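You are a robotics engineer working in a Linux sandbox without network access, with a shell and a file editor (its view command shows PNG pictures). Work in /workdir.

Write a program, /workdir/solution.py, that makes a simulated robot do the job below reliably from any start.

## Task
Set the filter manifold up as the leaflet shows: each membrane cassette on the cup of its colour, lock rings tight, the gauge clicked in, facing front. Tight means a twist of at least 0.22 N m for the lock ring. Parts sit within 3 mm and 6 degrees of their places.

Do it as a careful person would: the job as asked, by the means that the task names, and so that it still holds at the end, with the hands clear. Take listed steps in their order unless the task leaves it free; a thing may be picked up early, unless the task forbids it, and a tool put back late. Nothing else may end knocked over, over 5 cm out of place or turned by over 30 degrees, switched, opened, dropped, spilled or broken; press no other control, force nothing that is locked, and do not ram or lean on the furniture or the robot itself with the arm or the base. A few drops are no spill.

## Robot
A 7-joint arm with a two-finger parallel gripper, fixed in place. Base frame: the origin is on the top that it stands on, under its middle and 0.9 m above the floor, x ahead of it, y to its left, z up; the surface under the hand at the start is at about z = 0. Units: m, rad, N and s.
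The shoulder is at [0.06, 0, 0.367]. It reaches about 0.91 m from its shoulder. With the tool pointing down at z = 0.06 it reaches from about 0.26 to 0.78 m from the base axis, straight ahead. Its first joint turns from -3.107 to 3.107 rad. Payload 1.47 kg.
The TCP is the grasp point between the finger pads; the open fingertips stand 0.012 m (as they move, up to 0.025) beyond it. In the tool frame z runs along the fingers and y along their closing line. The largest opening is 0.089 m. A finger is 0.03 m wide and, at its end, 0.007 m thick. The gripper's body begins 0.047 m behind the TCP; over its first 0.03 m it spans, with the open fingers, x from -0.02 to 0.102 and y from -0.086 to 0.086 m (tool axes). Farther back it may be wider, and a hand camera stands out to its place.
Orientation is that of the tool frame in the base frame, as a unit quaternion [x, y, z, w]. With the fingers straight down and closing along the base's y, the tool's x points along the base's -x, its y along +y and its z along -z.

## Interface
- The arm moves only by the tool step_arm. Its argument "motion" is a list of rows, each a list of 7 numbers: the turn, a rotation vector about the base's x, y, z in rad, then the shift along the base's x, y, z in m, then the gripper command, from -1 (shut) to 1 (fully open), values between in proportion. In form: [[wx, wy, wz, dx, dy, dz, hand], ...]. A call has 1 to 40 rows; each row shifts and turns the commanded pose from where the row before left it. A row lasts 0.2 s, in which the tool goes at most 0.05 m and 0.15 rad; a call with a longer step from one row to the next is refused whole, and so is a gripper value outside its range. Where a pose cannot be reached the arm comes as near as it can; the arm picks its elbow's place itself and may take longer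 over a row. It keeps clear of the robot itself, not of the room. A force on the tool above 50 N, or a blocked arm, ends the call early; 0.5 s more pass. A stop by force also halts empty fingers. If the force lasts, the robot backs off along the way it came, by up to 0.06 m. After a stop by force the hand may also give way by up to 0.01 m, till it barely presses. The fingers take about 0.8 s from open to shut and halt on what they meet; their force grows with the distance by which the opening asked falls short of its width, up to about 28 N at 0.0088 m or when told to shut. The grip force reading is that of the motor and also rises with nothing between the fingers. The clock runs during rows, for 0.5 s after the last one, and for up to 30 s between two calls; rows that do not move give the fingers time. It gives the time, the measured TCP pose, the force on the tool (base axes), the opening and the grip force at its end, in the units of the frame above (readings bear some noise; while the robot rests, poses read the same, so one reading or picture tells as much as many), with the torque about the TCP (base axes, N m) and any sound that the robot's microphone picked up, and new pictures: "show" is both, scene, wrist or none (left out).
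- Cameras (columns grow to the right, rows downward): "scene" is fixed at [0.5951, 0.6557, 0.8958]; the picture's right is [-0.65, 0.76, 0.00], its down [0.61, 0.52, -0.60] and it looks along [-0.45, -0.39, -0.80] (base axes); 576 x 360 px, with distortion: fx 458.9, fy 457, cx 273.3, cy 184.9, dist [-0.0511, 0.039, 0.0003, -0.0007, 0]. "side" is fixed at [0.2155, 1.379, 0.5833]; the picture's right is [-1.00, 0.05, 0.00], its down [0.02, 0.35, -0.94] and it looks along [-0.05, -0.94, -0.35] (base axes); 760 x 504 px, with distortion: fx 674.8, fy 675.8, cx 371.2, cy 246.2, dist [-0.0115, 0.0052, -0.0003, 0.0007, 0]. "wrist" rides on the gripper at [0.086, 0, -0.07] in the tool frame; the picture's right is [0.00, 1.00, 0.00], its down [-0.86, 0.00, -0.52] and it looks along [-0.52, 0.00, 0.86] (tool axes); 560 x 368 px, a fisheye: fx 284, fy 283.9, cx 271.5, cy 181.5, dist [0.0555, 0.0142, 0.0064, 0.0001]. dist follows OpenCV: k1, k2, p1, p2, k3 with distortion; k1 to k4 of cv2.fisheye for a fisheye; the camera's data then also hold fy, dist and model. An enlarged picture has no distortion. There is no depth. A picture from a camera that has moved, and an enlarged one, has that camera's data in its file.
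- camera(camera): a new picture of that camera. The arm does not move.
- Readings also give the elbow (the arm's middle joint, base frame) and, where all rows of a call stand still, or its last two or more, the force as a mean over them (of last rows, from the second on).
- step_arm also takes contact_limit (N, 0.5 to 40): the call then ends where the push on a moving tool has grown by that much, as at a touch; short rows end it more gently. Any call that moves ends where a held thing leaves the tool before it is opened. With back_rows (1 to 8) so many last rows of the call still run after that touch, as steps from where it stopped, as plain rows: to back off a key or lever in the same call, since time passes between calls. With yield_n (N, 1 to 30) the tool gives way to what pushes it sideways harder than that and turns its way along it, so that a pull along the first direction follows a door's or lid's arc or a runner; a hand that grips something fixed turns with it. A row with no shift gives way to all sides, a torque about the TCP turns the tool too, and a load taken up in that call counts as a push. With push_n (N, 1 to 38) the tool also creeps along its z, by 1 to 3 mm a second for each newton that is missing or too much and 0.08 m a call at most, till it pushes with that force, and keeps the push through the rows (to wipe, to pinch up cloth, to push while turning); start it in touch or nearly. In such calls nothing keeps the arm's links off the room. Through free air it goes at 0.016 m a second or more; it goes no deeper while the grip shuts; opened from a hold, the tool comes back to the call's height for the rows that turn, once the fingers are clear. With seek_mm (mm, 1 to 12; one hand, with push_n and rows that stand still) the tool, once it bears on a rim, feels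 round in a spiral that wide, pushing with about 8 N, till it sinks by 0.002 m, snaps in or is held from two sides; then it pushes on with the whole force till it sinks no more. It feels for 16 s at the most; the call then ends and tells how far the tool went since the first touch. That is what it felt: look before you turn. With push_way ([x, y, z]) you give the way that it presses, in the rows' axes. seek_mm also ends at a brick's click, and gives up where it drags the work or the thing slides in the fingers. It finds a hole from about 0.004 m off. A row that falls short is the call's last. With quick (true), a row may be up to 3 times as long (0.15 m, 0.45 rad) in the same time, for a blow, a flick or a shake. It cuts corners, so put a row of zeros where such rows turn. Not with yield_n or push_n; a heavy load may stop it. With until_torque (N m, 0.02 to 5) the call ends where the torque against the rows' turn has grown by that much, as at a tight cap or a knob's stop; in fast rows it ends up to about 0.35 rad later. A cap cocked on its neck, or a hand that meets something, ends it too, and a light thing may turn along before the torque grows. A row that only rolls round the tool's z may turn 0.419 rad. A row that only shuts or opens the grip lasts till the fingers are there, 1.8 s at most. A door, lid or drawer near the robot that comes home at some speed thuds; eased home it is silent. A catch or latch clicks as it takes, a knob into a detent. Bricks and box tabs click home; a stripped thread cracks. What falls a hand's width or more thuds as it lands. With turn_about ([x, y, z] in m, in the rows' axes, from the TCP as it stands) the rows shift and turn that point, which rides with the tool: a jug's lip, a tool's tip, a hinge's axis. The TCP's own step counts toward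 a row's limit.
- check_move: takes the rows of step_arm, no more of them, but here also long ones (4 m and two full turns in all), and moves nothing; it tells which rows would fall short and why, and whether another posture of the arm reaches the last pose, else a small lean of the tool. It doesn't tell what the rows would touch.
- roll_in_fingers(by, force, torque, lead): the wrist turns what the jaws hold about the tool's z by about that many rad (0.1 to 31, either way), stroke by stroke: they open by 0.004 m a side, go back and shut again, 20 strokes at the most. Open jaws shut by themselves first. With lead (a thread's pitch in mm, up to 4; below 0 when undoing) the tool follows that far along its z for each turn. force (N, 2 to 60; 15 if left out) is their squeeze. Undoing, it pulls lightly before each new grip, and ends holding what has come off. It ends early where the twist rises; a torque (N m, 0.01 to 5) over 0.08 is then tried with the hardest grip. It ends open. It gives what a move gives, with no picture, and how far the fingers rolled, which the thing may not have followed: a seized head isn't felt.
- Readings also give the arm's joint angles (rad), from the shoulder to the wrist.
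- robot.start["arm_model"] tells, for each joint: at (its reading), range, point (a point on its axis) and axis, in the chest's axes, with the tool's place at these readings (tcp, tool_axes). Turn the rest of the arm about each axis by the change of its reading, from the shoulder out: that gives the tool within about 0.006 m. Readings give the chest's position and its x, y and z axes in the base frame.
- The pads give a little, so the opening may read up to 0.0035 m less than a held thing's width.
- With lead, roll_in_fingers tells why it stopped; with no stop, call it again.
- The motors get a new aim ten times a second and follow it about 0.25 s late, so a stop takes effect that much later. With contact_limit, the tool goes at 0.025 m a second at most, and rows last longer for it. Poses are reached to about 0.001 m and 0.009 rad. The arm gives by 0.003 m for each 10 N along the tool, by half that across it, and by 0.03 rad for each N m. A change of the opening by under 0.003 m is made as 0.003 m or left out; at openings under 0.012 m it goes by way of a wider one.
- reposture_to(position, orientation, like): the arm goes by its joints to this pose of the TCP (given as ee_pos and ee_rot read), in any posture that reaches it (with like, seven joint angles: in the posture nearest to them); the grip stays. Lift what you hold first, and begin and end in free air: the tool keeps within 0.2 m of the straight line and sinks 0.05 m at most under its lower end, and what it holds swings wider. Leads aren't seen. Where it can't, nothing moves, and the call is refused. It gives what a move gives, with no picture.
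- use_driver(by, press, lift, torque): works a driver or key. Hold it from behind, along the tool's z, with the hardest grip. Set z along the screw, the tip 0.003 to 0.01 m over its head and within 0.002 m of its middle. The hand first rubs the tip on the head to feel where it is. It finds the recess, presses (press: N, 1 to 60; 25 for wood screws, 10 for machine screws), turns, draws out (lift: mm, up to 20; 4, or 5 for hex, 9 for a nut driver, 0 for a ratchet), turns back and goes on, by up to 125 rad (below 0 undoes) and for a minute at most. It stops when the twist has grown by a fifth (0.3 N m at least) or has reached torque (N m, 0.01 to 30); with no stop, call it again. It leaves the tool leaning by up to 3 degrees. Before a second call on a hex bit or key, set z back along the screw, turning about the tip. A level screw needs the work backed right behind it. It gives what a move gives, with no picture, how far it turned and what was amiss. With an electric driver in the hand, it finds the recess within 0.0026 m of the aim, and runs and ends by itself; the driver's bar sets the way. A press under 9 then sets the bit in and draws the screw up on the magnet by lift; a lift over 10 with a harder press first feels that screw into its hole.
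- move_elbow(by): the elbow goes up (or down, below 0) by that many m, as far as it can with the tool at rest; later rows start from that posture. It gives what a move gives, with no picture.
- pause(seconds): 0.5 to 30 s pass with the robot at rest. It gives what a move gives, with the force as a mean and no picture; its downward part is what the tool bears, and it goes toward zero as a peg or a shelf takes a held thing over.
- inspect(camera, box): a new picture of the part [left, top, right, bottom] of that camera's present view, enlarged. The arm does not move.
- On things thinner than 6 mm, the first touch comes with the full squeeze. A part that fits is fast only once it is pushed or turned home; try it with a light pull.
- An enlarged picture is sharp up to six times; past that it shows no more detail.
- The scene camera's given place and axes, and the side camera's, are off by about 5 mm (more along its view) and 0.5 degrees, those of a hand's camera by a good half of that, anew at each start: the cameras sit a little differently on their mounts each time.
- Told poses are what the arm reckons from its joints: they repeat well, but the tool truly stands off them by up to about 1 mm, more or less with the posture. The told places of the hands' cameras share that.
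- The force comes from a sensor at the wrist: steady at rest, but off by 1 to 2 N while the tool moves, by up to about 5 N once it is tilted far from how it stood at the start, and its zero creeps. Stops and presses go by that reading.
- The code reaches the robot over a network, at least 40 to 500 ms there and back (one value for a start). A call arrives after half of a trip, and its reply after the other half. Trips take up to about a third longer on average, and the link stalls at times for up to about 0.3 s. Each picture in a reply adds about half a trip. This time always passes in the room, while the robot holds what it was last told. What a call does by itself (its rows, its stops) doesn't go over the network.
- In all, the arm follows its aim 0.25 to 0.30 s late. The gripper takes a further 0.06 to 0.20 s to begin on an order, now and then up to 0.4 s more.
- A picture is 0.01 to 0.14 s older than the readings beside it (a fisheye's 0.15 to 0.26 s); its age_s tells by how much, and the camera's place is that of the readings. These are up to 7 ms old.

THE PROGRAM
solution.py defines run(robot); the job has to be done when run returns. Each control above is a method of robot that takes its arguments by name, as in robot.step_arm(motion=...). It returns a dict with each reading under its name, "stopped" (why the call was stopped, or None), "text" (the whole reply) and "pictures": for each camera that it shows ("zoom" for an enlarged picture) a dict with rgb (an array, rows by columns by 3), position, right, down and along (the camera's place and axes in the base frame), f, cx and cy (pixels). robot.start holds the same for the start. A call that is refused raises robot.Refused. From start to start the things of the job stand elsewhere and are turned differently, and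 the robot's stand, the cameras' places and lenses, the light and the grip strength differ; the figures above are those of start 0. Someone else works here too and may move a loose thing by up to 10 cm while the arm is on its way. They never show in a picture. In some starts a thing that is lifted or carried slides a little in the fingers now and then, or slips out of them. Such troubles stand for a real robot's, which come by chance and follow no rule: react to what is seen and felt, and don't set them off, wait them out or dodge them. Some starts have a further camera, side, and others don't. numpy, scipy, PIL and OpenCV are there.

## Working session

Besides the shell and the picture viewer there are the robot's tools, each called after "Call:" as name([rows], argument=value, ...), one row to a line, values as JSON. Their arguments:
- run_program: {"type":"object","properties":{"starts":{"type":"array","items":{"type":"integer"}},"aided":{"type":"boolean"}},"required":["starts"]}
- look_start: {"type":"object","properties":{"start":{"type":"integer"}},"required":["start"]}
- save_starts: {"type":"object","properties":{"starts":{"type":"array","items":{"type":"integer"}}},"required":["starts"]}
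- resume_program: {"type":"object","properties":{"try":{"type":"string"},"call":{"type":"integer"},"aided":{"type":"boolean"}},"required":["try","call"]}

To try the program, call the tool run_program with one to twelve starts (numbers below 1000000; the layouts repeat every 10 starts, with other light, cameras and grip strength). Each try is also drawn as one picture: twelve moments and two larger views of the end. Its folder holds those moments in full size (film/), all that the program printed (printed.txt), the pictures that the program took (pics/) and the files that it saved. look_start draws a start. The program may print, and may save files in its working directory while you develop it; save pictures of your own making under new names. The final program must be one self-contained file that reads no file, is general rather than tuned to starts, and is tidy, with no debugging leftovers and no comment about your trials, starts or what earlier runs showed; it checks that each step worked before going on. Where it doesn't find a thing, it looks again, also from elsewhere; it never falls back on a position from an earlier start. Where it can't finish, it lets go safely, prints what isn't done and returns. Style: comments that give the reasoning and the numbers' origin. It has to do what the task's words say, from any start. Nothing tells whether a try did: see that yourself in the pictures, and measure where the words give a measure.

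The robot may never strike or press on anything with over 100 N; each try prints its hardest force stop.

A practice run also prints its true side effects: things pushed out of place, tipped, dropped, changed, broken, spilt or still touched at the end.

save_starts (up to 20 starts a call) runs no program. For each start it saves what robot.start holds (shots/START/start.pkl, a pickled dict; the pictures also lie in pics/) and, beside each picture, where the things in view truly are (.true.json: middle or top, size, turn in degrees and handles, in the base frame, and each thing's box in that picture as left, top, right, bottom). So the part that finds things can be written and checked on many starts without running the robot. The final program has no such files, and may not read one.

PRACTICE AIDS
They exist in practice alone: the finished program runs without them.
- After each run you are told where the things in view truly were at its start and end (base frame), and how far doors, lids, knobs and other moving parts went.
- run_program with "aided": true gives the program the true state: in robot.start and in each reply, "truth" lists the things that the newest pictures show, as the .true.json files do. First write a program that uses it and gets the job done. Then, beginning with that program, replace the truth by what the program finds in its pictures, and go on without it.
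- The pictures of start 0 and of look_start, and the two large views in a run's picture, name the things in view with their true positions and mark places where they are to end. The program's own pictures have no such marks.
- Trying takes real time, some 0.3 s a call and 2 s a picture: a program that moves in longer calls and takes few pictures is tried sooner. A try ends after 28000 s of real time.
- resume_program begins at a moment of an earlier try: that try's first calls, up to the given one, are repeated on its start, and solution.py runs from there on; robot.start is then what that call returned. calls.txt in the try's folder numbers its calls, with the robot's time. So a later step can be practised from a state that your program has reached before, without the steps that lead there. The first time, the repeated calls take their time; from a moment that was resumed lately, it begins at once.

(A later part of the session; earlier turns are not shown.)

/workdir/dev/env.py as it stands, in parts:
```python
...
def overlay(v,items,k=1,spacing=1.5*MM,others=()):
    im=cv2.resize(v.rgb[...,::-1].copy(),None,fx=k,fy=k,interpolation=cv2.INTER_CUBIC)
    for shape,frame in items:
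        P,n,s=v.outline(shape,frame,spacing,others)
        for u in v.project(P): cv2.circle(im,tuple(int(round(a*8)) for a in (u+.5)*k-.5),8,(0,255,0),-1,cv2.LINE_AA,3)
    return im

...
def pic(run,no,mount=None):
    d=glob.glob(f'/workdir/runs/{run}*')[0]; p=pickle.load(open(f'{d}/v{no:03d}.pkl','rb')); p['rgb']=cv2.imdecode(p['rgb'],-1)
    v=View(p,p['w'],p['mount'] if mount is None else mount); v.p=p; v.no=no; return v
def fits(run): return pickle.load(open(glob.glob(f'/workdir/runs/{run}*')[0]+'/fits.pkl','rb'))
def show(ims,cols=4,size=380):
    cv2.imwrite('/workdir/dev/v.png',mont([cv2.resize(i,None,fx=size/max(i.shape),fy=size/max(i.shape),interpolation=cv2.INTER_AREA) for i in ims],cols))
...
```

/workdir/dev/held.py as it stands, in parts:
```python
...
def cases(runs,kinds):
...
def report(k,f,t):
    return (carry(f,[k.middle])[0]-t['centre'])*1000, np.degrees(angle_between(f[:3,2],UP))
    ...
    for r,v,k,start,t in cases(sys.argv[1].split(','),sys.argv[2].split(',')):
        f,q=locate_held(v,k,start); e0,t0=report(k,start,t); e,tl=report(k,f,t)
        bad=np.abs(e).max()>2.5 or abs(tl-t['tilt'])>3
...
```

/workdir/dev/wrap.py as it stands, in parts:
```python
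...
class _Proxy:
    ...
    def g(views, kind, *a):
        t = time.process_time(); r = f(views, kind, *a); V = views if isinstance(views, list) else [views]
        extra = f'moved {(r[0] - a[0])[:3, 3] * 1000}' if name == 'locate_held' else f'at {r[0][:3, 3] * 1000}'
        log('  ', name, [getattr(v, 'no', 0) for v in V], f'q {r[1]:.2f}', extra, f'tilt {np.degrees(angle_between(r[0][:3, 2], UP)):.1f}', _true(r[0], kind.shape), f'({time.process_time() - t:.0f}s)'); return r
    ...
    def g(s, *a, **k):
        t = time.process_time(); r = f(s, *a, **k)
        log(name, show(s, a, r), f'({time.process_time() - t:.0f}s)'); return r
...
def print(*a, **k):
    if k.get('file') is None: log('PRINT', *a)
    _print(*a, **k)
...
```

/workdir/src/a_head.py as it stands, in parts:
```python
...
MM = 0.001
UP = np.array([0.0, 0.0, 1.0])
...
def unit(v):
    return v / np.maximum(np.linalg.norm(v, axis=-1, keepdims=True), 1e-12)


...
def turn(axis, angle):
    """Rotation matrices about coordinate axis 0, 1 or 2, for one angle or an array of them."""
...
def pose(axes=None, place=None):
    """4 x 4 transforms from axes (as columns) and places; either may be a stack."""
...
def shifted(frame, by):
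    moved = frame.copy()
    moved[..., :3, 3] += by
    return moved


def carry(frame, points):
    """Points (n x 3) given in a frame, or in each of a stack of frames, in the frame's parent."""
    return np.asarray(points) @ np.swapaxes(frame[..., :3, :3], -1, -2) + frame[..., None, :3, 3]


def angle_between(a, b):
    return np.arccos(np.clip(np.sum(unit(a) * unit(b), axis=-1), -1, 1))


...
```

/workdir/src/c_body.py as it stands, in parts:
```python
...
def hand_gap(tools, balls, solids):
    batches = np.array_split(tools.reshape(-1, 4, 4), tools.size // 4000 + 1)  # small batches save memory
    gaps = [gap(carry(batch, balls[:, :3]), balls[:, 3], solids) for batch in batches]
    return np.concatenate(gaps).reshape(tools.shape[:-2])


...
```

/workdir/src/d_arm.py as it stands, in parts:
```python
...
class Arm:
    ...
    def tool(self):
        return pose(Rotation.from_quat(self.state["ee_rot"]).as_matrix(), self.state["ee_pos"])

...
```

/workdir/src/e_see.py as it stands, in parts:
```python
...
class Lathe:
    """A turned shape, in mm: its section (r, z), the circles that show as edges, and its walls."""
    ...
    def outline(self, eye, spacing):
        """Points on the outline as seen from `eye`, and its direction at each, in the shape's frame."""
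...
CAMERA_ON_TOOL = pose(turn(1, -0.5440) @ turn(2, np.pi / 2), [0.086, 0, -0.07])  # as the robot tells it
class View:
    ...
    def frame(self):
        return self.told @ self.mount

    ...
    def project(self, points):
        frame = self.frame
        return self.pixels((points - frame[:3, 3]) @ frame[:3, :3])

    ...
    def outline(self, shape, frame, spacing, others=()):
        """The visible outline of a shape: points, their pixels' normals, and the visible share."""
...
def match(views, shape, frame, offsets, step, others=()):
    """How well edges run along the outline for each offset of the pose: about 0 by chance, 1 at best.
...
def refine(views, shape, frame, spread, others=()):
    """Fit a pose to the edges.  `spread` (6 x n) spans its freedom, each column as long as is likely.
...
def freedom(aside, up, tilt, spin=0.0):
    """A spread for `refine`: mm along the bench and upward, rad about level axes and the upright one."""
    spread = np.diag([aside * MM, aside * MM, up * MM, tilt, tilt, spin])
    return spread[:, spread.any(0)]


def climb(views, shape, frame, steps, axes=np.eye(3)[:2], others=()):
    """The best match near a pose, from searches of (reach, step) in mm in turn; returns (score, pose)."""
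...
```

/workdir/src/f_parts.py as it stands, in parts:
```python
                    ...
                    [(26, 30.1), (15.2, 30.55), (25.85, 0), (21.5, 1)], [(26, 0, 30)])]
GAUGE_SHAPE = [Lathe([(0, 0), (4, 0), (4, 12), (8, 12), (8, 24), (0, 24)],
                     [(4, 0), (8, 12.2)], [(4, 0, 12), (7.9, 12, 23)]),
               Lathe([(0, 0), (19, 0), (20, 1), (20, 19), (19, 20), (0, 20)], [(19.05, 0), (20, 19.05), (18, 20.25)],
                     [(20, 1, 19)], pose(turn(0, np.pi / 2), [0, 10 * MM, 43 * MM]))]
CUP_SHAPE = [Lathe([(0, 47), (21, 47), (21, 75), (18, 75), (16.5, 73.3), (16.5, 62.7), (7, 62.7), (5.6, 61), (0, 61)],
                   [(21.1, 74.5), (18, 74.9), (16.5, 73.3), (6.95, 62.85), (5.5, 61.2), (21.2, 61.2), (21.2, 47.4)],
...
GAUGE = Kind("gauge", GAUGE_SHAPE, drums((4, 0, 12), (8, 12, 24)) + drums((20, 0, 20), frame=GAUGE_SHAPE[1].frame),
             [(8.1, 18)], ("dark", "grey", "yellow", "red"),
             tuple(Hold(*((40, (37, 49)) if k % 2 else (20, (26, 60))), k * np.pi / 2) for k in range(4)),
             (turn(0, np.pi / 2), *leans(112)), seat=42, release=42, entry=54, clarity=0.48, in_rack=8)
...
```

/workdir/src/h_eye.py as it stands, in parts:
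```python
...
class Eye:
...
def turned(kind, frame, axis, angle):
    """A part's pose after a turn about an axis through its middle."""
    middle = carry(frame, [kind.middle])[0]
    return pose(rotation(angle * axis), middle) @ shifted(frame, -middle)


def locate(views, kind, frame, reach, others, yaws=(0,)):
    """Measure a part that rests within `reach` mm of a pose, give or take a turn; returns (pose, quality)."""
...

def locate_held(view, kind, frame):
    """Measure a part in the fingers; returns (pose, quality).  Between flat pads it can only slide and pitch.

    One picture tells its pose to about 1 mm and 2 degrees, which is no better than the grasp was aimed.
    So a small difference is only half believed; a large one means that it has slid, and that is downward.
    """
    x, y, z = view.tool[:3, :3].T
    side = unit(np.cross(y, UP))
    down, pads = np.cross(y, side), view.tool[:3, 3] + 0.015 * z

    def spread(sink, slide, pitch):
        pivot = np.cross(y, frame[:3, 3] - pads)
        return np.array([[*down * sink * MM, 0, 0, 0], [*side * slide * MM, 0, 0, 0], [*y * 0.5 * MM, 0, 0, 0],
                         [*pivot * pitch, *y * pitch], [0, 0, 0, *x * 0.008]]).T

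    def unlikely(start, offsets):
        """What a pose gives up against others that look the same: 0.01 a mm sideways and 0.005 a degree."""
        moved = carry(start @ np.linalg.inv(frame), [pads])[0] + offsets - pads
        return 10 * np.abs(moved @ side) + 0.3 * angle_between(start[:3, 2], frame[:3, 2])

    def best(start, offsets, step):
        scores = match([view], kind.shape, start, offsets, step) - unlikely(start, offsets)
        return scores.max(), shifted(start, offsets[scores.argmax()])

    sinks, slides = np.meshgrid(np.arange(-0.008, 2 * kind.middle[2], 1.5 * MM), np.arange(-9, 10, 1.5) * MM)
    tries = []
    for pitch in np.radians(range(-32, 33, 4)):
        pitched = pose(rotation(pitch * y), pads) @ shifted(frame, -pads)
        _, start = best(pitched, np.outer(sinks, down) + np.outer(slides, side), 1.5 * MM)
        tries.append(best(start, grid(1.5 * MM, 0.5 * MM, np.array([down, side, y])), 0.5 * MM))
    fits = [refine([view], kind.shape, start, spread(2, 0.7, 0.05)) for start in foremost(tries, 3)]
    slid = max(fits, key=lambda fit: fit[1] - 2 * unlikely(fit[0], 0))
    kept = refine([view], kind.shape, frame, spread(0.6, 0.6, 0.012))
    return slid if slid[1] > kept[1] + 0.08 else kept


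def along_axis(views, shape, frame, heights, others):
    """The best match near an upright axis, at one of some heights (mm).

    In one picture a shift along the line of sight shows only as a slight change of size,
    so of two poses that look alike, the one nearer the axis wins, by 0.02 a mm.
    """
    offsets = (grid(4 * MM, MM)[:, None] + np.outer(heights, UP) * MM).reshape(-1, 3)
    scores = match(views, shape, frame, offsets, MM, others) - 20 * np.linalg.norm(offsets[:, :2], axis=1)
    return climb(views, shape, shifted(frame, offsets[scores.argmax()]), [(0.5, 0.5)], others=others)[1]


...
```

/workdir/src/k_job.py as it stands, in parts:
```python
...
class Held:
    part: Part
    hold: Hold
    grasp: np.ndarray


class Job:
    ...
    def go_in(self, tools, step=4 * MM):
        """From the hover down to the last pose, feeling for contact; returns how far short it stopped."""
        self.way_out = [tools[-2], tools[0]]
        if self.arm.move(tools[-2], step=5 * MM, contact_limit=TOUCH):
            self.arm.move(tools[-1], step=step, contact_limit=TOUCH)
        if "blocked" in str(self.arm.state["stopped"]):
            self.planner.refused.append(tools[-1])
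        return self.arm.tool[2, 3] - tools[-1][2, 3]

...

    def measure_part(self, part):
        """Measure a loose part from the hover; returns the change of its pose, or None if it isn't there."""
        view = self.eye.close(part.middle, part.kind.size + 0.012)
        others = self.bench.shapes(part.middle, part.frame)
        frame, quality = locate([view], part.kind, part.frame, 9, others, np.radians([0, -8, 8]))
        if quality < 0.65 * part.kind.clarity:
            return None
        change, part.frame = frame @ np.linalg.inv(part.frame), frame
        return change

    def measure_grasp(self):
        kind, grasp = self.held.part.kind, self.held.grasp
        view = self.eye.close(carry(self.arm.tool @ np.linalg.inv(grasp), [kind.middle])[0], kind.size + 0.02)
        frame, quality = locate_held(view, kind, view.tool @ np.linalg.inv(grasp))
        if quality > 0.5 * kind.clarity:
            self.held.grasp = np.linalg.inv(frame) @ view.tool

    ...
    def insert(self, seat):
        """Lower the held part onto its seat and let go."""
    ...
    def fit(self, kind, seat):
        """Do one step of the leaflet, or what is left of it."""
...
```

View /workdir/dev/v.png

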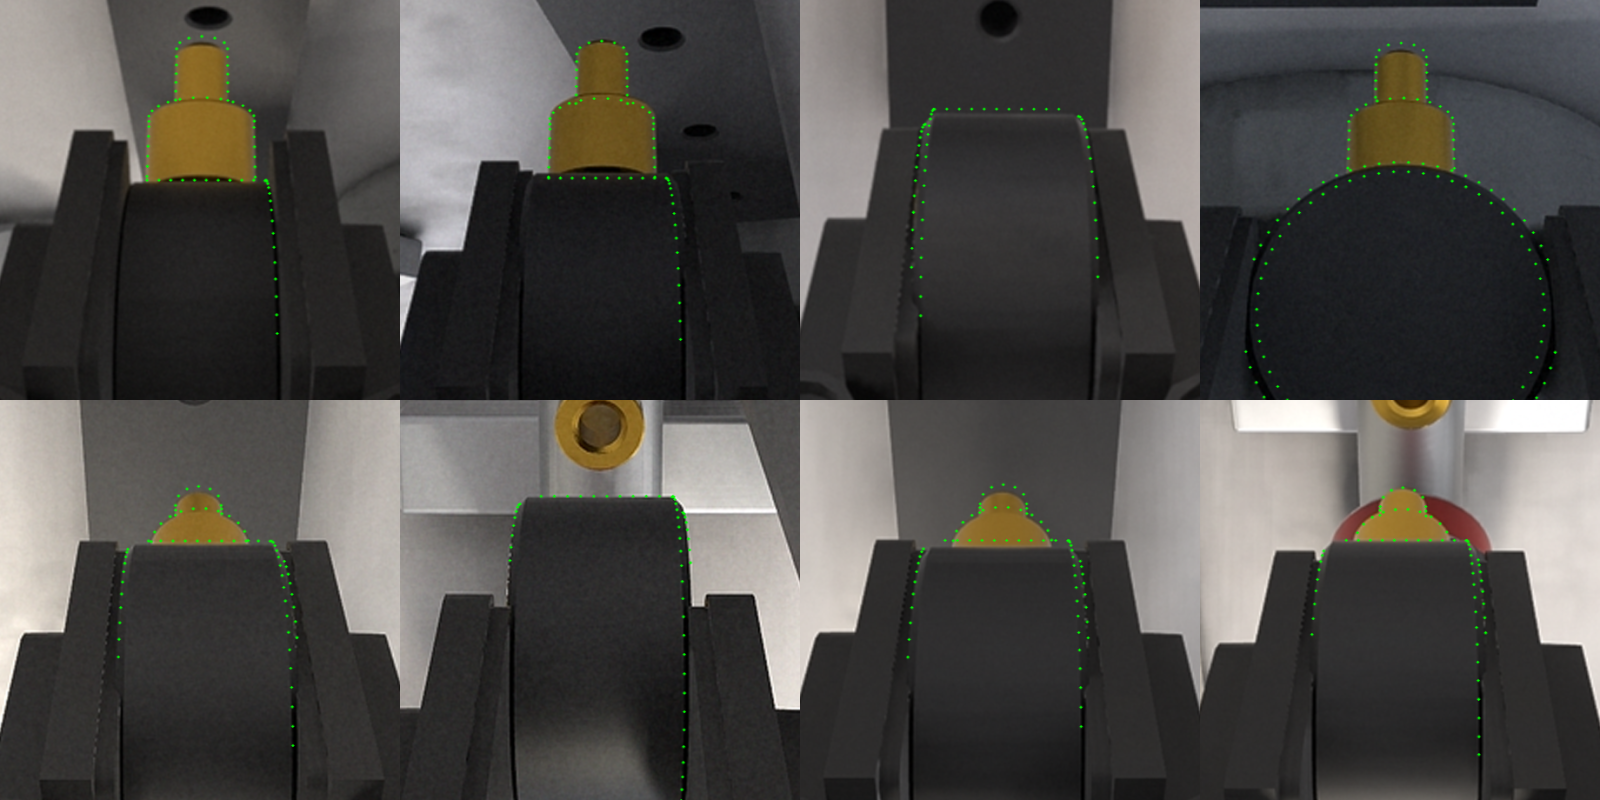

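```bash
cd /workdir; cat > /tmp/t1.py <<'E'
__name__='x'; exec(open('/workdir/dev/held.py').read())
C=[c for c in cases(['033','034','035','036','037'],['gauge']) if c[4]['tilt']==0]
def sight(v,f): return np.degrees(angle_between(v.eye-f[:3,3],f[:3,2]))
C=[c for c in C if sight(c[1],c[3])>33]
print([(c[0][-2:],c[1].no,round(sight(c[1],c[3]))) for c in C])
for tip in (0,1,1.5,2):
  for nut in (12.2,12.8):
    sh=[Lathe([(0, 0), (4, 0), (4, 12), (8, 12), (8, 24), (0, 24)],[(4, tip), (8, nut)], [(4, tip, 12), (7.9, nut, 23)]),GAUGE_SHAPE[1]]
    P=[];Q=[];E=[]
    for r,v,k,start,t in C:
        x,y,z=v.tool[:3,:3].T; side=unit(np.cross(y,UP)); down=np.cross(y,side); pads=v.tool[:3,3]+.015*z
        start=turned(k,start,np.cross(start[:3,2],UP),1); start=shifted(start,t['centre']-carry(start,[k.middle])[0])
        pivot=np.cross(y,start[:3,3]-pads); pitch=.1
        sp=np.array([[*down*2*MM,0,0,0],[*side*2*MM,0,0,0],[*y*.5*MM,0,0,0],[*pivot*pitch,*y*pitch],[0,0,0,*x*.008]]).T
        _,s=climb([v],sh,start,[(1.5,.5)],np.array([down,side,y]))
        f,q=refine([v],sh,s,sp); P.append(np.degrees(np.cross(UP,f[:3,2])@y)); Q.append(q)
    print(tip,nut,np.array(P),'mean %.1f sd %.1f q %.3f'%(np.mean(P),np.std(P),np.mean(Q)))
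E
python /tmp/t1.py
```

```text
[('36', 262, 34), ('36', 265, 47), ('36', 268, 41), ('47', 112, 34), ('47', 113, 34), ('40', 110, 62), ('41', 111, 47), ('41', 114, 60), ('42', 141, 36), ('42', 142, 36), ('45', 120, 57), ('45', 121, 57), ('45', 123, 35), ('45', 124, 35), ('48', 147, 35), ('48', 148, 35), ('57', 112, 35)]
0 12.2 [ 0.3 -1.3 -0.6 -0.8  0.7 -2.9 -1.5 -2.8 -0.2 -0.4  0.7  0.  -0.5  0.5 -0.6 -0.   0.1] mean -0.5 sd 1.0 q 0.622
0 12.8 [ 1.3 -1.3 -0.6 -0.8 -0.5 -5.   1.2 -0.6  0.9 -0.5  2.1  1.3  0.6  1.3  1.   1.1  1.1] mean 0.1 sd 1.6 q 0.598
1 12.2 [ 0.5 -0.   0.6  0.1  0.7  0.5 -0.2  0.2  0.1  0.5  0.3 -0.  -0.2  0.6  0.   0.1  0.1] mean 0.2 sd 0.3 q 0.657
1 12.8 [ 0.7  0.1  0.6  0.1  1.6 -2.6 -0.1 -1.2  0.4  0.6  0.8  0.2  0.4  0.8  0.2  0.8  0.2] mean 0.2 sd 0.9 q 0.640
1.5 12.2 [ 0.5 -0.1  1.2  0.4  0.9  0.3  0.4 -0.   0.2  0.9  1.   0.2 -0.1  0.9  0.3  0.5  0.4] mean 0.5 sd 0.4 q 0.649
1.5 12.8 [ 1.1  0.9  1.2  0.7  1.6 -1.6  0.6 -0.3  0.8  1.1  1.7  1.   0.5  1.1  0.6  0.8  0.8] mean 0.7 sd 0.7 q 0.654
2 12.2 [ 0.5 -0.3  1.8  0.9  1.3 -0.9  1.3 -2.1  0.1  1.4  0.2  0.  -0.1  1.4  0.8  1.   0.4] mean 0.4 sd 1.0 q 0.627
2 12.8 [ 1.4  1.6  1.8  1.   1.6 -2.3  1.3  0.2  1.1  1.5  2.2  2.2  0.6  1.5  1.   1.1  1.1] mean 1.1 sd 1.0 q 0.657
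```

```bash
cd /workdir; (time python dev/held.py 037 "gauge,support,cassette,funnel,lock ring") 2>&1 | grep -v "^$\|user\|sys" | cut -c1-130 | tail -42; cat dev/sub.py
```

```text
037_start40 110 gauge prior [-0.2 -0.6 -0.4] 0 fit [-0.4 -0.4 -0.2] 4.0 true 0 q 0.71 BAD
037_start40 111 gauge prior [-0.7 -0.5  0.2] 0 fit [-0.7 -0.9  0.3] 0.7 true 4 q 0.61 BAD
037_start41 114 gauge prior [-0.2  0.5  0.8] 0 fit [-0.  -0.5  0.3] 4.0 true 0 q 0.67 BAD
037_start49 115 gauge prior [-0.8  0.1  0.2] 0 fit [-0.6  1.1 -2.6] 0.2 true 0 q 0.44 BAD
037_start57 113 gauge prior [ 0.3 -0.6  3.9] 0 fit [ 0.8 -1.   7.9] 16.7 true 1 q 0.39 BAD
037_start57 115 gauge prior [ 0.8 -1.5  7.7] 0 fit [ 2.8 -2.2 -0.8] 1.3 true 17 q 0.55 BAD
037_start57 116 gauge prior [ 2.9 -3.3 -0.8] 0 fit [ 2.8 -3.2 -0.8] 0.1 true 19 q 0.62 BAD
037_start57 117 gauge prior [ 3.4 -1.4 -1.2] 0 fit [ 3.1 -1.4 -0.8] 0.3 true 19 q 0.71 BAD
037_start57 118 gauge prior [ 3.9 -0.9 -0.7] 0 fit [ 3.8 -0.9 -0.6] 0.3 true 19 q 0.56 BAD
support 64 [0.53, 0.33, 0.23, 0.0]
cassette 62 [0.52, 0.29, 0.27, 0.0]
funnel 54 [0.59, 0.4, 0.43, 0.0]
lock ring 59 [0.54, 0.4, 0.26, 0.0]
gauge 26 [1.12, 0.97, 4.21, 0.35]
real	1m54.693s
def sub(f,a,b,n=1):
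    import glob
    f=glob.glob(f'/workdir/src/{f}_*.py')[0] if len(f)==1 else f
    s=open(f).read(); assert a in s,(f,a); open(f,'w').write(s.replace(a,b) if n==0 else s.replace(a,b,n))
```

```bash
cd /workdir; python - <<'E'
import sys; sys.path.insert(0,'dev'); from sub import sub
sub('f',"[(4, 0), (8, 12.2)], [(4, 0, 12), (7.9, 12, 23)]),","[(4, 1), (8, 12.2)], [(4, 1, 12), (7.9, 12, 23)]),")
sub('h','''    def unlikely(start, offsets):
        """What a pose gives up against others that look the same: 0.01 a mm sideways and 0.005 a degree."""
        moved = carry(start @ np.linalg.inv(frame), [pads])[0] + offsets - pads
        return 10 * np.abs(moved @ side) + 0.3 * angle_between(start[:3, 2], frame[:3, 2])

    def best(start, offsets, step):
        scores = match([view], kind.shape, start, offsets, step) - unlikely(start, offsets)
        return scores.max(), shifted(start, offsets[scores.argmax()])
''','''    def shown(start):
        return max(len(view.outline(kind.shape, start, 2 * MM)[0]), 1)

    def worth(start, scores, offsets=0, doubt=1):
        """The edges that a pose explains, so that none wins by hiding some of its outline.  Against others
        that look the same, it gives up 0.01 a mm sideways and 0.005 a degree."""
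        moved = carry(start @ np.linalg.inv(frame), [pads])[0] + offsets - pads
        unlikely = 10 * np.abs(moved @ side) + 0.3 * angle_between(start[:3, 2], frame[:3, 2])
        return (scores - 0.2) * shown(start) / shown(frame) - doubt * unlikely

    def best(start, offsets, step):
        scores = worth(start, match([view], kind.shape, start, offsets, step), offsets)
        return scores.max(), shifted(start, offsets[scores.argmax()])
''')
sub('h','''    slid = max(fits, key=lambda fit: fit[1] - 2 * unlikely(fit[0], 0))
    kept = refine([view], kind.shape, frame, spread(0.6, 0.6, 0.012))
    return slid if slid[1] > kept[1] + 0.08 else kept
''','''    slid = max(fits, key=lambda fit: worth(*fit, doubt=2))
    kept = refine([view], kind.shape, frame, spread(0.6, 0.6, 0.012))
    return slid if worth(*slid, doubt=0.5) > worth(*kept) + 0.08 else kept
''')
E
(time python dev/held.py 037 "gauge,support,cassette,funnel,lock ring") 2>&1 | grep -v "^$\|user\|sys" | cut -c1-130 | tail -22
```

```text
037_start49 115 gauge prior [-0.8  0.1  0.2] 0 fit [-0.6  1.1 -2.6] 0.2 true 0 q 0.44 BAD
037_start57 113 gauge prior [ 0.3 -0.6  3.9] 0 fit [ 0.3 -1.   3.8] 0.2 true 1 q 0.29 BAD
037_start57 115 gauge prior [ 0.8 -1.5  7.7] 0 fit [ 2.  -1.7 -0.8] 3.8 true 17 q 0.57 BAD
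037_start57 116 gauge prior [ 2.9 -3.3 -0.8] 0 fit [ 2.8 -3.2 -0.8] 0.1 true 19 q 0.62 BAD
037_start57 117 gauge prior [ 3.4 -1.4 -1.2] 0 fit [ 3.1 -1.4 -0.8] 0.3 true 19 q 0.71 BAD
support 64 [0.53, 0.33, 0.23, 0.0]
cassette 62 [0.53, 0.31, 0.27, 0.0]
funnel 54 [0.6, 0.4, 0.44, 0.0]
lock ring 59 [0.54, 0.4, 0.26, 0.0]
gauge 26 [0.94, 0.78, 2.38, 0.19]
real	3m48.911s
```

```bash
cd /workdir; cat > /tmp/t1.py <<'E'
__name__='x'; exec(open('/workdir/dev/held.py').read())
ims=[]; _r=refine
def refine(*a):
    f,q=_r(*a); OUT.append((f,q)); return f,q
for r,v,k,start,t in cases(['037'],['gauge']):
    if (r[-2:],v.no) in (('57',113),('57',117)):
        OUT=[]; locate_held(v,k,start)
        for f,q in OUT: print(v.no,report(k,f,t),round(q,2),len(v.outline(k.shape,f,2*MM)[0]))
        f=shifted(start,(t['centre']-carry(start,[k.middle])[0])*[0,0,1]*(v.no==113))
        for f in (f,OUT[0][0]):
            im=overlay(v,[(k.shape,f)],k=3,spacing=2*MM); u=v.project(carry(f,[[0,0,.04]])[0])*3; u=u.astype(int); h=400
            im=np.uint8(255*(im/255.)**.6)
            ims.append(np.pad(im,((h,h),(h,h),(0,0)))[u[1]:u[1]+2*h,u[0]+100:u[0]+2*h-100])
show(ims,4,560)
E
python /tmp/t1.py
```

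```text
113 (array([ 0.1,  0.9, -1. ]), np.float64(2.210730646048735)) 0.41 63
113 (array([ 0.9, -1.4,  7.4]), np.float64(12.024739997448505)) 0.31 70
113 (array([ 0.9, -1.9,  7.1]), np.float64(8.932733618885024)) 0.29 72
113 (array([ 0.3, -1. ,  3.8]), np.float64(0.15291803875159848)) 0.29 75
117 (array([-0.4, -0.4, -0.2]), np.float64(18.706384904727507)) 0.66 73
117 (array([ 3.1, -1.4, -0.7]), np.float64(0.1778760360007912)) 0.67 53
117 (array([ 4.6, -1.8, -0.6]), np.float64(7.74499197926383)) 0.67 55
117 (array([ 3.1, -1.4, -0.8]), np.float64(0.2619605560769205)) 0.71 53
```

View /workdir/dev/v.png

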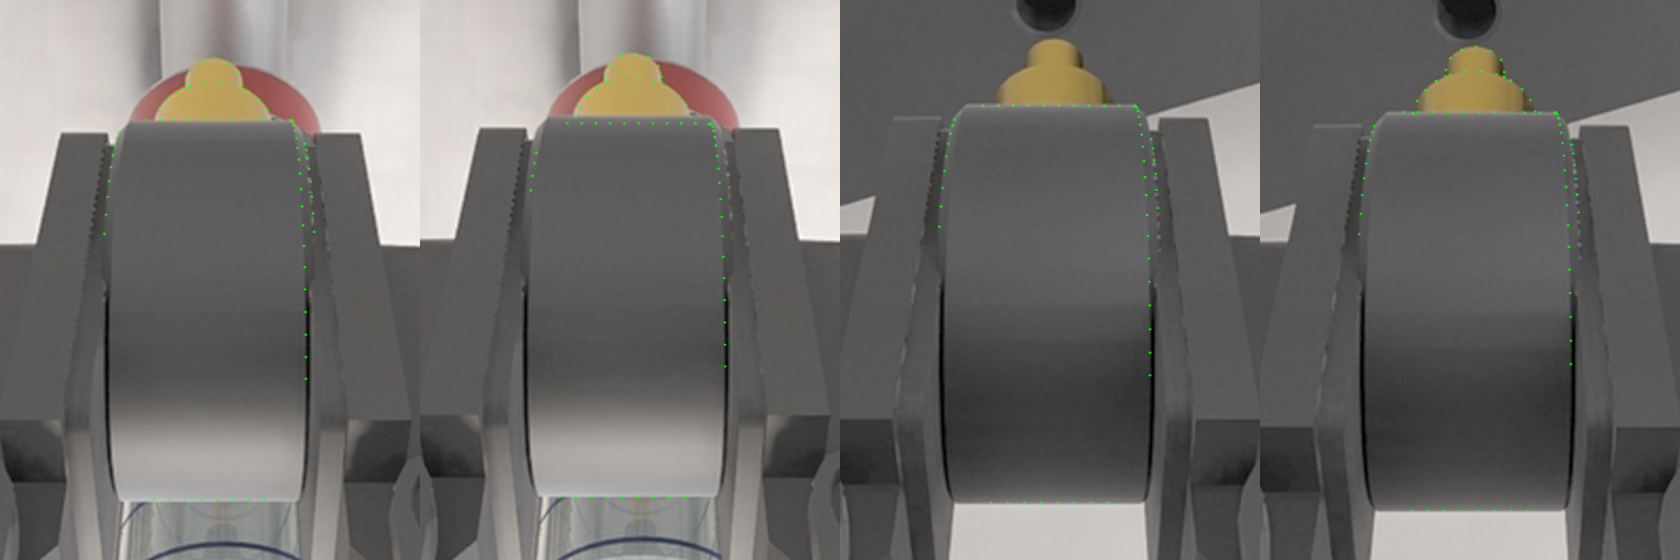

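```bash
cd /workdir; python - <<'E'
import sys; sys.path.insert(0,'dev'); from sub import sub
sub('f','''CUP_SHAPE =''','''# Held by its faces, its rims run along the pads' own edges and tell nothing.
GAUGE_EDGE_ON = [GAUGE_SHAPE[0], Lathe(GAUGE_SECTION, [], [(20, 1, 19)], GAUGE_SHAPE[1].frame)]
CUP_SHAPE =''')
sub('f','''GAUGE_SHAPE = [Lathe(''','''GAUGE_SECTION = [(0, 0), (19, 0), (20, 1), (20, 19), (19, 20), (0, 20)]
GAUGE_SHAPE = [Lathe(''')
sub('f','''               Lathe([(0, 0), (19, 0), (20, 1), (20, 19), (19, 20), (0, 20)], [(19.05, 0), (20, 19.05), (18, 20.25)],
                     [(20, 1, 19)], pose(turn(0, np.pi / 2), [0, 10 * MM, 43 * MM]))]''','''               Lathe(GAUGE_SECTION, [(19.05, 0), (20, 19.05), (18, 20.25)], [(20, 1, 19)],
                     pose(turn(0, np.pi / 2), [0, 10 * MM, 43 * MM]))]''')
s=open('src/h_eye.py').read(); a=s.index('def locate_held'); b=s.index('def along_axis')
t=s[a:b].replace('kind.shape','shape').replace("    side = unit(np.cross(y, UP))\n","    shape = GAUGE_EDGE_ON if kind is GAUGE and abs(frame[:3, 1] @ y) > 0.7 else kind.shape\n    side = unit(np.cross(y, UP))\n")
open('src/h_eye.py','w').write(s[:a]+t+s[b:])
E
sed -n 20,75p src/e_see.py; (time python dev/held.py 034,035,036,037 "gauge" v) 2>&1 | grep -v "^$\|user\|sys" | cut -c5-130 | tail -42
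```

```text
    def outline(self, eye, spacing):
        """Points on the outline as seen from `eye`, and its direction at each, in the shape's frame."""
        points, along = [], []
        for radius, z in self.rims:
            a = np.linspace(0, 2 * np.pi, max(10, int(2 * np.pi * radius / spacing)), endpoint=False) + z / MM
            points.append(np.c_[radius * np.cos(a), radius * np.sin(a), np.full(len(a), z)])
            along.append(np.c_[-np.sin(a), np.cos(a), 0 * a])
        for radius, low, high in self.walls:
            if np.hypot(*eye[:2]) > radius:
                z = np.linspace(low, high, int((high - low) / spacing) + 3)[1:-1]
                for side in (-1, 1):
                    a = np.arctan2(eye[1], eye[0]) + side * np.arccos(radius / np.hypot(*eye[:2]))
                    points.append(np.c_[0 * z + radius * np.cos(a), 0 * z + radius * np.sin(a), z])
                    along.append(np.tile(UP, (len(z), 1)))
        return np.concatenate(points), np.concatenate(along)

    def hides(self, points, eye):
        """Whether the shape stands between points and the eye, both in the shape's frame."""
        way = unit(eye - points)
        nearest = np.maximum(np.sum(([0, 0, 0.04] - points) * way, -1) - 0.05, 0)
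        steps = points[:, None] + way[:, None] * (nearest[:, None] + np.arange(0.7, 100, 1.4) * MM)[..., None]
        column = np.minimum(np.hypot(steps[..., 0], steps[..., 1]) / self.CELL + 0.5, 127).astype(int)
        row = np.clip(steps[..., 2] / self.CELL + 8.5, 0, 399).astype(int)
        return self.opaque[row, column].any(1)


def blocks(solid, points, eye):
    """Whether a solid, taken as a box, stands between points and the eye."""
    half = np.array(solid.half if len(solid.half) == 3 else (solid.half[0], *solid.half))
    into = np.linalg.inv(solid.frame)
    start, end = carry(into, points), carry(into, np.atleast_2d(eye))
    way = end - start + 1e-12
    first, second = (-half - start) / way, (half - start) / way
    return np.maximum(np.minimum(first, second).max(1), 0) < np.minimum(np.maximum(first, second).min(1), 1)


def finger_boxes(tool, opening):
    """What the fingers hide from the wrist camera: pads, ribs and links, with 1 mm to spare."""
    y, z = opening / 2 / MM, fingertip(opening) / MM
    sizes = [((-16, y - 0.5, z - 40), (16, y + 8, z + 1)), ((-9, y + 5, z - 50), (9, y + 16, z - 7)),
             ((-18, y - 4, z - 90), (18, y + 50, z - 38))]
    return [box(tool @ pose(turn(2, side)), np.array(low) * MM, np.array(high) * MM)
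            for side in (0, np.pi) for low, high in sizes]


def sample(image, pixels, outside=0):
    flat = pixels.reshape(-1, pixels.shape[-2], 2).astype(np.float32)
    return cv2.remap(image, flat, None, cv2.INTER_LINEAR, borderValue=[outside] * 3).reshape(*pixels.shape[:-1], -1)


CAMERA_ON_TOOL = pose(turn(1, -0.5440) @ turn(2, np.pi / 2), [0.086, 0, -0.07])  # as the robot tells it


class View:
    """A picture of the wrist camera.  `mount` is how the camera truly sits, against its told place,
start36 252 gauge prior [-0.8 -2.   0.7] 4 fit [ 0.3 -0.6  0.8] 1.6 true 1 q 0.80 
start36 253 gauge prior [0.5 0.1 0.9] 0 fit [ 0.3 -0.1  0.9] 0.6 true 0 q 0.64 
start36 255 gauge prior [ 0.6 -0.2  0.6] 0 fit [ 0.5 -0.2  0.5] 0.4 true 0 q 0.77 
start36 257 gauge prior [0.5 0.7 0.6] 0 fit [0.3 0.7 0.6] 0.5 true 0 q 0.79 
start36 259 gauge prior [-0.2  0.9  0.7] 0 fit [-0.2  0.7  0.4] 0.5 true 0 q 0.81 
start36 262 gauge prior [0.7 0.4 4.6] 0 fit [-0.   0.8 -0.1] 0.6 true 0 q 0.74 
start36 263 gauge prior [0.1 0.6 0.5] 0 fit [0.1 0.5 0.4] 0.8 true 1 q 0.81 
start36 265 gauge prior [-0.2  0.5 -0.4] 0 fit [0.5 0.3 0.1] 0.1 true 0 q 0.79 
start36 266 gauge prior [0.1 2.  9.3] 0 fit [-0.2  0.6  0.5] 3.0 true 3 q 0.66 
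start36 268 gauge prior [ 0.5  1.6 -0. ] 0 fit [0.5 0.8 0.3] 0.6 true 0 q 0.66 
start47 112 gauge prior [-0.8 -0.   1.3] 0 fit [-0.6 -0.5  0.8] 0.4 true 0 q 0.70 
start47 113 gauge prior [-0.6 -0.7  0.8] 0 fit [-0.4 -0.6  0.6] 0.5 true 0 q 0.67 
start40 110 gauge prior [-0.2 -0.6 -0.4] 0 fit [-0.2 -0.1 -0.2] 0.3 true 0 q 0.70 
start40 111 gauge prior [-0.7 -0.5  0.2] 0 fit [-0.4 -0.9  0.3] 2.4 true 4 q 0.59 
start41 111 gauge prior [-0.2  1.1  0.4] 0 fit [0.1 0.2 0.2] 0.3 true 0 q 0.74 
start41 112 gauge prior [ 0.2 -0.7  1.4] 0 fit [-0.  -0.3  1. ] 1.8 true 2 q 0.67 
start41 114 gauge prior [-0.2  0.5  0.8] 0 fit [-0.3  0.3  0.2] 0.2 true 0 q 0.77 
start41 115 gauge prior [-0.5 -0.   0.5] 0 fit [-0.8 -0.4  0.6] 4.1 true 4 q 0.67 
start42 138 gauge prior [ 0.4 -0.7  1.4] 0 fit [ 0.5 -0.8  1.7] 0.0 true 0 q 0.88 
start42 139 gauge prior [ 0.1 -0.8  3.2] 0 fit [-1.7  0.2 -0.7] 3.9 true 2 q 0.77 
start42 141 gauge prior [ 0.1 -0.3 -0. ] 0 fit [-0.1 -0.   0.4] 0.2 true 0 q 0.77 
start42 142 gauge prior [-0.4  0.1  0.5] 0 fit [-0.2 -0.   0.6] 0.5 true 0 q 0.69 
start43 120 gauge prior [-0.   1.6  0.1] 0 fit [ 1.2  0.7 -0.9] 5.8 true 0 q 0.76 BAD
start43 121 gauge prior [-0.4  0.4  0.1] 0 fit [ 0.5  0.6 -0.5] 4.0 true 0 q 0.86 BAD
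start45 120 gauge prior [ 1.3 -0.4  0.5] 0 fit [ 0.6 -0.4  0.5] 0.1 true 0 q 0.47 
start45 121 gauge prior [ 0.1  0.2 -0.5] 0 fit [ 0.  -0.  -0.5] 0.0 true 0 q 0.54 
start45 123 gauge prior [-0.8  0.3  0.3] 0 fit [-0.2 -0.2  0.5] 0.2 true 0 q 0.80 
start45 124 gauge prior [-0.2 -0.4 -0.3] 0 fit [-0.2 -0.5 -0.2] 0.6 true 0 q 0.68 
start48 147 gauge prior [-0.2  0.3 -0.2] 0 fit [-0.2  0.6  0.5] 0.1 true 0 q 0.80 
start48 148 gauge prior [-0.3 -0.1  0.4] 0 fit [-0.3 -0.2  0.6] 0.2 true 0 q 0.72 
start49 114 gauge prior [-0.2  0.6 -0.3] 0 fit [-0.2  0.7  0. ] 0.4 true 0 q 0.94 
start49 115 gauge prior [-0.8  0.1  0.2] 0 fit [-0.8  0.1  0.9] 0.4 true 0 q 0.74 
start57 112 gauge prior [-0.6 -0.7  0.4] 0 fit [-0.5  0.   0.9] 0.3 true 0 q 0.75 
start57 113 gauge prior [ 0.3 -0.6  3.9] 0 fit [1.2 2.2 0.4] 12.6 true 1 q 0.81 BAD
start57 115 gauge prior [ 0.8 -1.5  7.7] 0 fit [-0.3 -0.5 -0.5] 17.8 true 17 q 0.71 
start57 116 gauge prior [ 2.9 -3.3 -0.8] 0 fit [ 0.2 -0.7 -0.4] 18.9 true 19 q 0.74 
start57 117 gauge prior [ 3.4 -1.4 -1.2] 0 fit [ 3.4 -1.4 -1.2] 0.3 true 19 q 0.93 BAD
start57 118 gauge prior [ 3.9 -0.9 -0.7] 0 fit [ 0.6 -0.1 -0.5] 19.2 true 19 q 0.65 
e 38 [0.76, 0.55, 1.42, 0.11]
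	0m25.862s
```

```bash
cd /workdir; python - <<'E'
import sys; sys.path.insert(0,'dev'); from sub import sub
sub('h','''    shape = GAUGE_EDGE_ON if kind is GAUGE and abs(frame[:3, 1] @ y) > 0.7 else kind.shape
    side = unit(np.cross(y, UP))
    down, pads = np.cross(y, side), view.tool[:3, 3] + 0.015 * z
''','''    side = unit(np.cross(y, UP))
    down, pads, shape = np.cross(y, side), view.tool[:3, 3] + 0.015 * z, kind.shape
    if kind is GAUGE and abs(frame[:3, 1] @ y) > 0.7:  # about its dial's axis, only the stem shows a pitch
        pads, shape = (frame @ GAUGE_SHAPE[1].frame)[:3, 3] - 10 * MM * frame[:3, 1], GAUGE_EDGE_ON
''')
E
cat > /tmp/t1.py <<'E'
__name__='x'; exec(open('/workdir/dev/held.py').read())
ims=[]; _r=refine
def refine(*a):
    f,q=_r(*a); OUT.append((f,q)); return f,q
for r,v,k,start,t in cases(['037'],['gauge']):
    if (r[-2:],v.no) in (('57',113),('57',117),('43',120)):
        OUT=[]; g=locate_held(v,k,start)
        for f,q in OUT: print(v.no,report(k,f,t),round(q,2),len(v.outline(GAUGE_EDGE_ON,f,2*MM)[0]),'<' if f is g[0] else '')
        if v.no==113:
            f=shifted(start,(t['centre']-carry(start,[k.middle])[0])*[0,0,1])
            for dz in (-1,-.5,0,.5,1): print(dz,match([v],GAUGE_EDGE_ON,f,np.array([[0,0,dz*MM]]),.5*MM)*100)
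E
python /tmp/t1.py
```

```text
120 (array([-1.9,  1.2, -0.9]), np.float64(3.803258711756716)) 0.85 22 
120 (array([0.3, 1. , 0.5]), np.float64(0.14647329740546278)) 0.93 18 
120 (array([0. , 0.2, 0.6]), np.float64(3.9948111762734153)) 0.93 18 
120 (array([-0.2,  1.2,  0.5]), np.float64(0.129654746873733)) 0.93 18 <
113 (array([-0.4, -6.7, -7.8]), np.float64(33.17944844248353)) 0.36 62 
113 (array([-0.5, -7.1, -9.4]), np.float64(29.2730473763757)) 0.24 58 
113 (array([0.7, 2.2, 0.4]), np.float64(12.590871444058656)) 0.84 23 <
113 (array([ 0.3, -0.2,  4.5]), np.float64(0.1647639714939426)) 0.12 39 
-1 [53.4]
-0.5 [64.8]
0 [71.4]
0.5 [70.8]
1 [50.8]
117 (array([-0.1, -0.5, -0.8]), np.float64(19.253809049518786)) 0.59 39 
117 (array([ 3.2, -1.2, -6.8]), np.float64(23.42391203703811)) 0.14 46 
117 (array([ 2.5, -1.6, -1.1]), np.float64(3.86484830248118)) 0.84 19 
117 (array([ 3.4, -1.4, -1.2]), np.float64(0.2697521247343484)) 0.93 18 <
```

```bash
cd /workdir; cat > /tmp/t1.py <<'E'
__name__='x'; exec(open('/workdir/dev/held.py').read())
_f=foremost
def foremost(tries,n):
    for s,f in tries: print(round(s,2),report(k,f,t),len(v.outline(GAUGE_EDGE_ON,f,2*MM)[0]))
    return _f(tries,n)
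for r,v,k,start,t in cases(['037_start57'],['gauge']):
    if v.no==113: g=locate_held(v,k,start)
E
python /tmp/t1.py | sed 's/array//; s/np.float64//' | cut -c1-70
```

```text
0.19 (([0.6, 6. , 1.7]), (32.11146620815929)) 18
0.21 (([0.6, 5.3, 1.3]), (28.11146949193884)) 18
0.23 (([0.6, 4.6, 0.9]), (24.11147273133789)) 18
0.25 (([0.7, 3.8, 0.6]), (20.111475942504057)) 18
0.27 (([0.7, 3.1, 0.4]), (16.111479148147097)) 18
0.34 (([0.7, 2.3, 0.2]), (12.11148238928701)) 24
-0.01 (([ -1.3,  -0.1, -59.9]), (8.111485771466084)) 20
0.01 (([ -1.2,  -0.9, -60. ]), (4.111489780188711)) 20
0.25 (([  0.4,  -4.1, -60.1]), (0.11156345809863774)) 23
0.23 (([  0.5,  -5.4, -58.5]), (3.888508213107509)) 31
0.19 (([ -1.1,  -3.8, -60. ]), (7.888504120270393)) 34
0.08 (([ -0.6,  -3. , -59.8]), (11.888500723449914)) 39
0.12 (([ -0.7,  -2.3, -58.6]), (15.8884974782918)) 43
0.33 (([ 2. , -4.5,  0.6]), (19.88849427202293)) 56
0.28 (([ -0.7, -12.3,  -1.1]), (23.88849106185517)) 56
0.35 (([-0.9, -6.6, -9.7]), (27.888487824490937)) 58
0.42 (([-0.4, -6.2, -9.3]), (31.88848454355703)) 60
```

```bash
cd /workdir; python - <<'E'
import sys; sys.path.insert(0,'dev'); from sub import sub
sub('h','''it gives up 0.01 a mm sideways and 0.005 a degree."""''','''it gives up 0.01 a mm sideways, 0.002 a mm downward and 0.005 a degree."""''')
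sub('h','''unlikely = 10 * np.abs(moved @ side) + 0.3 *''','''unlikely = 10 * np.abs(moved @ side) + 2 * np.abs(moved @ down) + 0.3 *''')
sub('h',"slid = max(fits, key=lambda fit: worth(*fit, doubt=2))","slid = max(fits, key=lambda fit: worth(*fit, doubt=1.5))")
E
(time python dev/held.py 034,035,036,037 "gauge,funnel,support") 2>&1 | grep -v "^$\|user\|sys" | cut -c1-130 | tail -22
```

```text
034_start30 99 funnel prior [-1.9  1.8  0.7] 0 fit [-3.7  1.8  1. ] 0.2 true 0 q 0.53 BAD
034_start30 104 funnel prior [-1.6  1.7  0.5] 0 fit [-3.1  2.4  1.5] 0.1 true 0 q 0.51 BAD
034_start30 109 funnel prior [-0.9  1.5  0.3] 0 fit [-2.6  1.9  1. ] 0.4 true 0 q 0.57 BAD
037_start42 139 gauge prior [ 0.1 -0.8  3.2] 0 fit [ 1.1 -2.7 -0.3] 16.1 true 2 q 0.73 BAD
037_start43 121 gauge prior [-0.4  0.4  0.1] 0 fit [ 0.5  0.6 -0.5] 4.0 true 0 q 0.86 BAD
037_start49 115 gauge prior [-0.8  0.1  0.2] 0 fit [-3.3 -5.2  2.8] 30.1 true 0 q 0.55 BAD
037_start57 117 gauge prior [ 3.4 -1.4 -1.2] 0 fit [ 3.4 -1.4 -1.2] 0.3 true 19 q 0.93 BAD
support 88 [0.63, 0.34, 0.24, 0.0]
funnel 78 [0.77, 0.49, 0.43, 0.04]
gauge 38 [0.87, 0.56, 2.09, 0.11]
real	3m5.382s
```

```bash
cd /workdir; python - <<'E'
import sys; sys.path.insert(0,'dev'); from sub import sub
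sub('h','''def locate_held(view, kind, frame):''','''def locate_held(view, kind, frame, bumped=True):''')
sub('h','''    So a small difference is only half believed; a large one means that it has slid, and that is downward.
''','''    So a small difference is only half believed; a large one means that it has slid, and that is downward.
    Only its stem tells how the gauge is pitched, so it is taken to hang straight unless it has been bumped.
''')
sub('h','''> 0.7:  # about its dial's axis, only the stem shows a pitch''','''> 0.7:''')
sub('h',"for pitch in np.radians(range(-32, 33, 4)):","for pitch in np.radians(range(-32, 33, 4) if bumped or kind is not GAUGE else [0]):")
sub('k','''    grasp: np.ndarray
''','''    grasp: np.ndarray
    bumped: bool = False
''')
sub('k',"locate_held(view, kind, view.tool @ np.linalg.inv(grasp))","locate_held(view, kind, view.tool @ np.linalg.inv(grasp), self.held.bumped)")
sub('k','''        if "blocked" in str(self.arm.state["stopped"]):''','''        if self.held and self.arm.state["stopped"]:
            self.held.bumped = True
        if "blocked" in str(self.arm.state["stopped"]):''')
sub('dev/held.py',"f,q=locate_held(v,k,start);","f,q=locate_held(v,k,start,t['tilt']>10);")
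E
(time python dev/held.py 034,035,036,037 "gauge") 2>&1 | grep -v "^$\|user\|sys" | cut -c1-130 | tail -22
```

```text
037_start57 117 gauge prior [ 3.4 -1.4 -1.2] 0 fit [ 3.4 -1.4 -1.2] 0.3 true 19 q 0.93 BAD
gauge 38 [0.73, 0.53, 1.01, 0.03]
real	0m15.480s
```

```bash
cd /workdir; python - <<'E'
import sys; sys.path.insert(0,'dev'); from sub import sub
sub('i','''            palm = hand_gap(''','''            if kind is GAUGE:  # its head hides its stem from a camera that is under 0.5 rad off its axis
                costs += 2 * np.maximum(0.85 - angle_between((grasps @ CAMERA_ON_TOOL)[:, :3, 3], UP), 0)
            palm = hand_gap(''')
E
cat > /tmp/t1.py <<'E'
__name__='x'; exec(open('/workdir/dev/held.py').read())
r='037_start45'; F={f['views'][0]:f for f in fits(r) if f['kind']=='gauge' and f['who'][0]=='measure_part'}
prior=F[110]['frame']
for no in (110,111,112,113):
    v=pic(r,no); t=[t for t in v.p['truth'] if 'gauge' in t['name']][0]
    f,q=refine([v],GAUGE_SHAPE,prior,freedom(2,.7,.015,.08)); g,p=locate([v],GAUGE,prior,9,[],np.radians([0,-8,8]))
    print(no,report(GAUGE,f,t)[0],round(q,2),report(GAUGE,g,t)[0],round(p,2))
E
python /tmp/t1.py; grep -n "gauge" runs/037_start45/log.txt | sed -n 1,40p | cut -c1-150 | grep -v "locate_held" | head -24
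```

```text
110 [ 0.1 -1.1 -0. ] 0.56 [ 0.1 -1.1 -0. ] 0.57
111 [ 0.3 -1.1 -0.7] 0.52 [-0.1 -4.4 -0.5] 0.35
112 [ 0.1 -1.1 -0.8] 0.56 [-0.  -3.8 -0.5] 0.39
113 [ 0.6 -0.1 -0.7] 0.67 [ 0.6 -0.  -0.6] 0.67
27:[113 215s] candidates gauge spots 195 [[193.0, -26.0, 40.0, 0]] (1s)
28:[116 221s]    fit confirm/locate [39] q 0.47 at [193.2 -25.9   8.1] tilt 0.0 gauge err [ 1.1  0.1 -0.4] truetilt 0
29:[116 221s]    fit confirm/locate [39] q 0.72 at [192.8 -25.9   7.7] tilt 0.1 gauge err [ 0.9  0.1 -0.8] truetilt 0
30:[121 229s]    fit confirm/locate [39, 40] q 0.57 at [192.6 -26.    7.8] tilt 0.1 gauge err [ 0.6 -0.  -0.7] truetilt 0
31:[121 229s]    fit confirm/locate [39, 40] q 0.72 at [192.5 -26.    7.6] tilt 0.0 gauge err [ 0.4 -0.  -0.9] truetilt 0
32:[121 229s] confirm gauge yellow mid [192.4 -26.   39.1] tilt 0.0 gauge err [ 0.4 -0.  -0.9] truetilt 0 (3s)
279:[640 1154s] === fit gauge port
280:[640 1154s] transfer gauge lean 30 width 20 cost 1.1 seat (4s)
282:[646 1167s]    fit measure_part/locate [110] q 0.57 at [192.1 -26.    8.1] tilt 0.1 gauge err [ 0.2 -1.  -0.4] truetilt 0
283:[647 1167s] transfer gauge lean 15 width 20 cost 1.8 seat (4s)
286:[653 1175s]    fit measure_part/locate [111] q 0.35 at [191.8 -29.4   8. ] tilt 0.2 gauge err [-0.1 -4.4 -0.5] truetilt 0
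287:[653 1175s] transfer gauge lean 15 width 20 cost 1.7 seat (3s)
290:[659 1183s]    fit measure_part/locate [112] q 0.41 at [191.9 -30.    8. ] tilt 0.1 gauge err [-0.1 -5.  -0.5] truetilt 0
291:[660 1183s] transfer gauge lean 15 width 20 cost 1.4 seat (3s)
294:[667 1199s]    fit measure_part/locate [113] q 0.68 at [192.7 -25.    7.8] tilt 0.1 gauge err [ 0.6 -0.  -0.7] truetilt 0
295:[667 1199s] transfer gauge lean 15 width 20 cost 1.0 seat (3s)
297:[671 1206s]    fit measure_part/locate [114] q 0.67 at [192.6 -25.4   7.6] tilt 0.0 gauge err [ 0.6 -0.4 -0.9] truetilt 0
298:[672 1206s] transfer gauge lean 45 width 20 cost 1.5 seat (3s)
300:[680 1224s]    fit measure_part/locate [115] q 0.63 at [192.5 -26.    8.1] tilt 0.0 gauge err [ 0.5 -1.  -0.4] truetilt 0
301:[681 1224s] transfer gauge lean 15 width 20 cost 2.2 seat (3s)
306:[687 1233s] transfer gauge lean 30 width 20 cost 1.2 seat (3s)
308:[691 1243s]    fit measure_part/locate [116] q 0.67 at [192.2 -26.3   7.9] tilt 0.3 gauge err [ 0.2 -1.2 -0.6] truetilt 0
309:[692 1243s] PRINT gauge (port): the part could not be reached
311:[692 1243s] === fit gauge port
```

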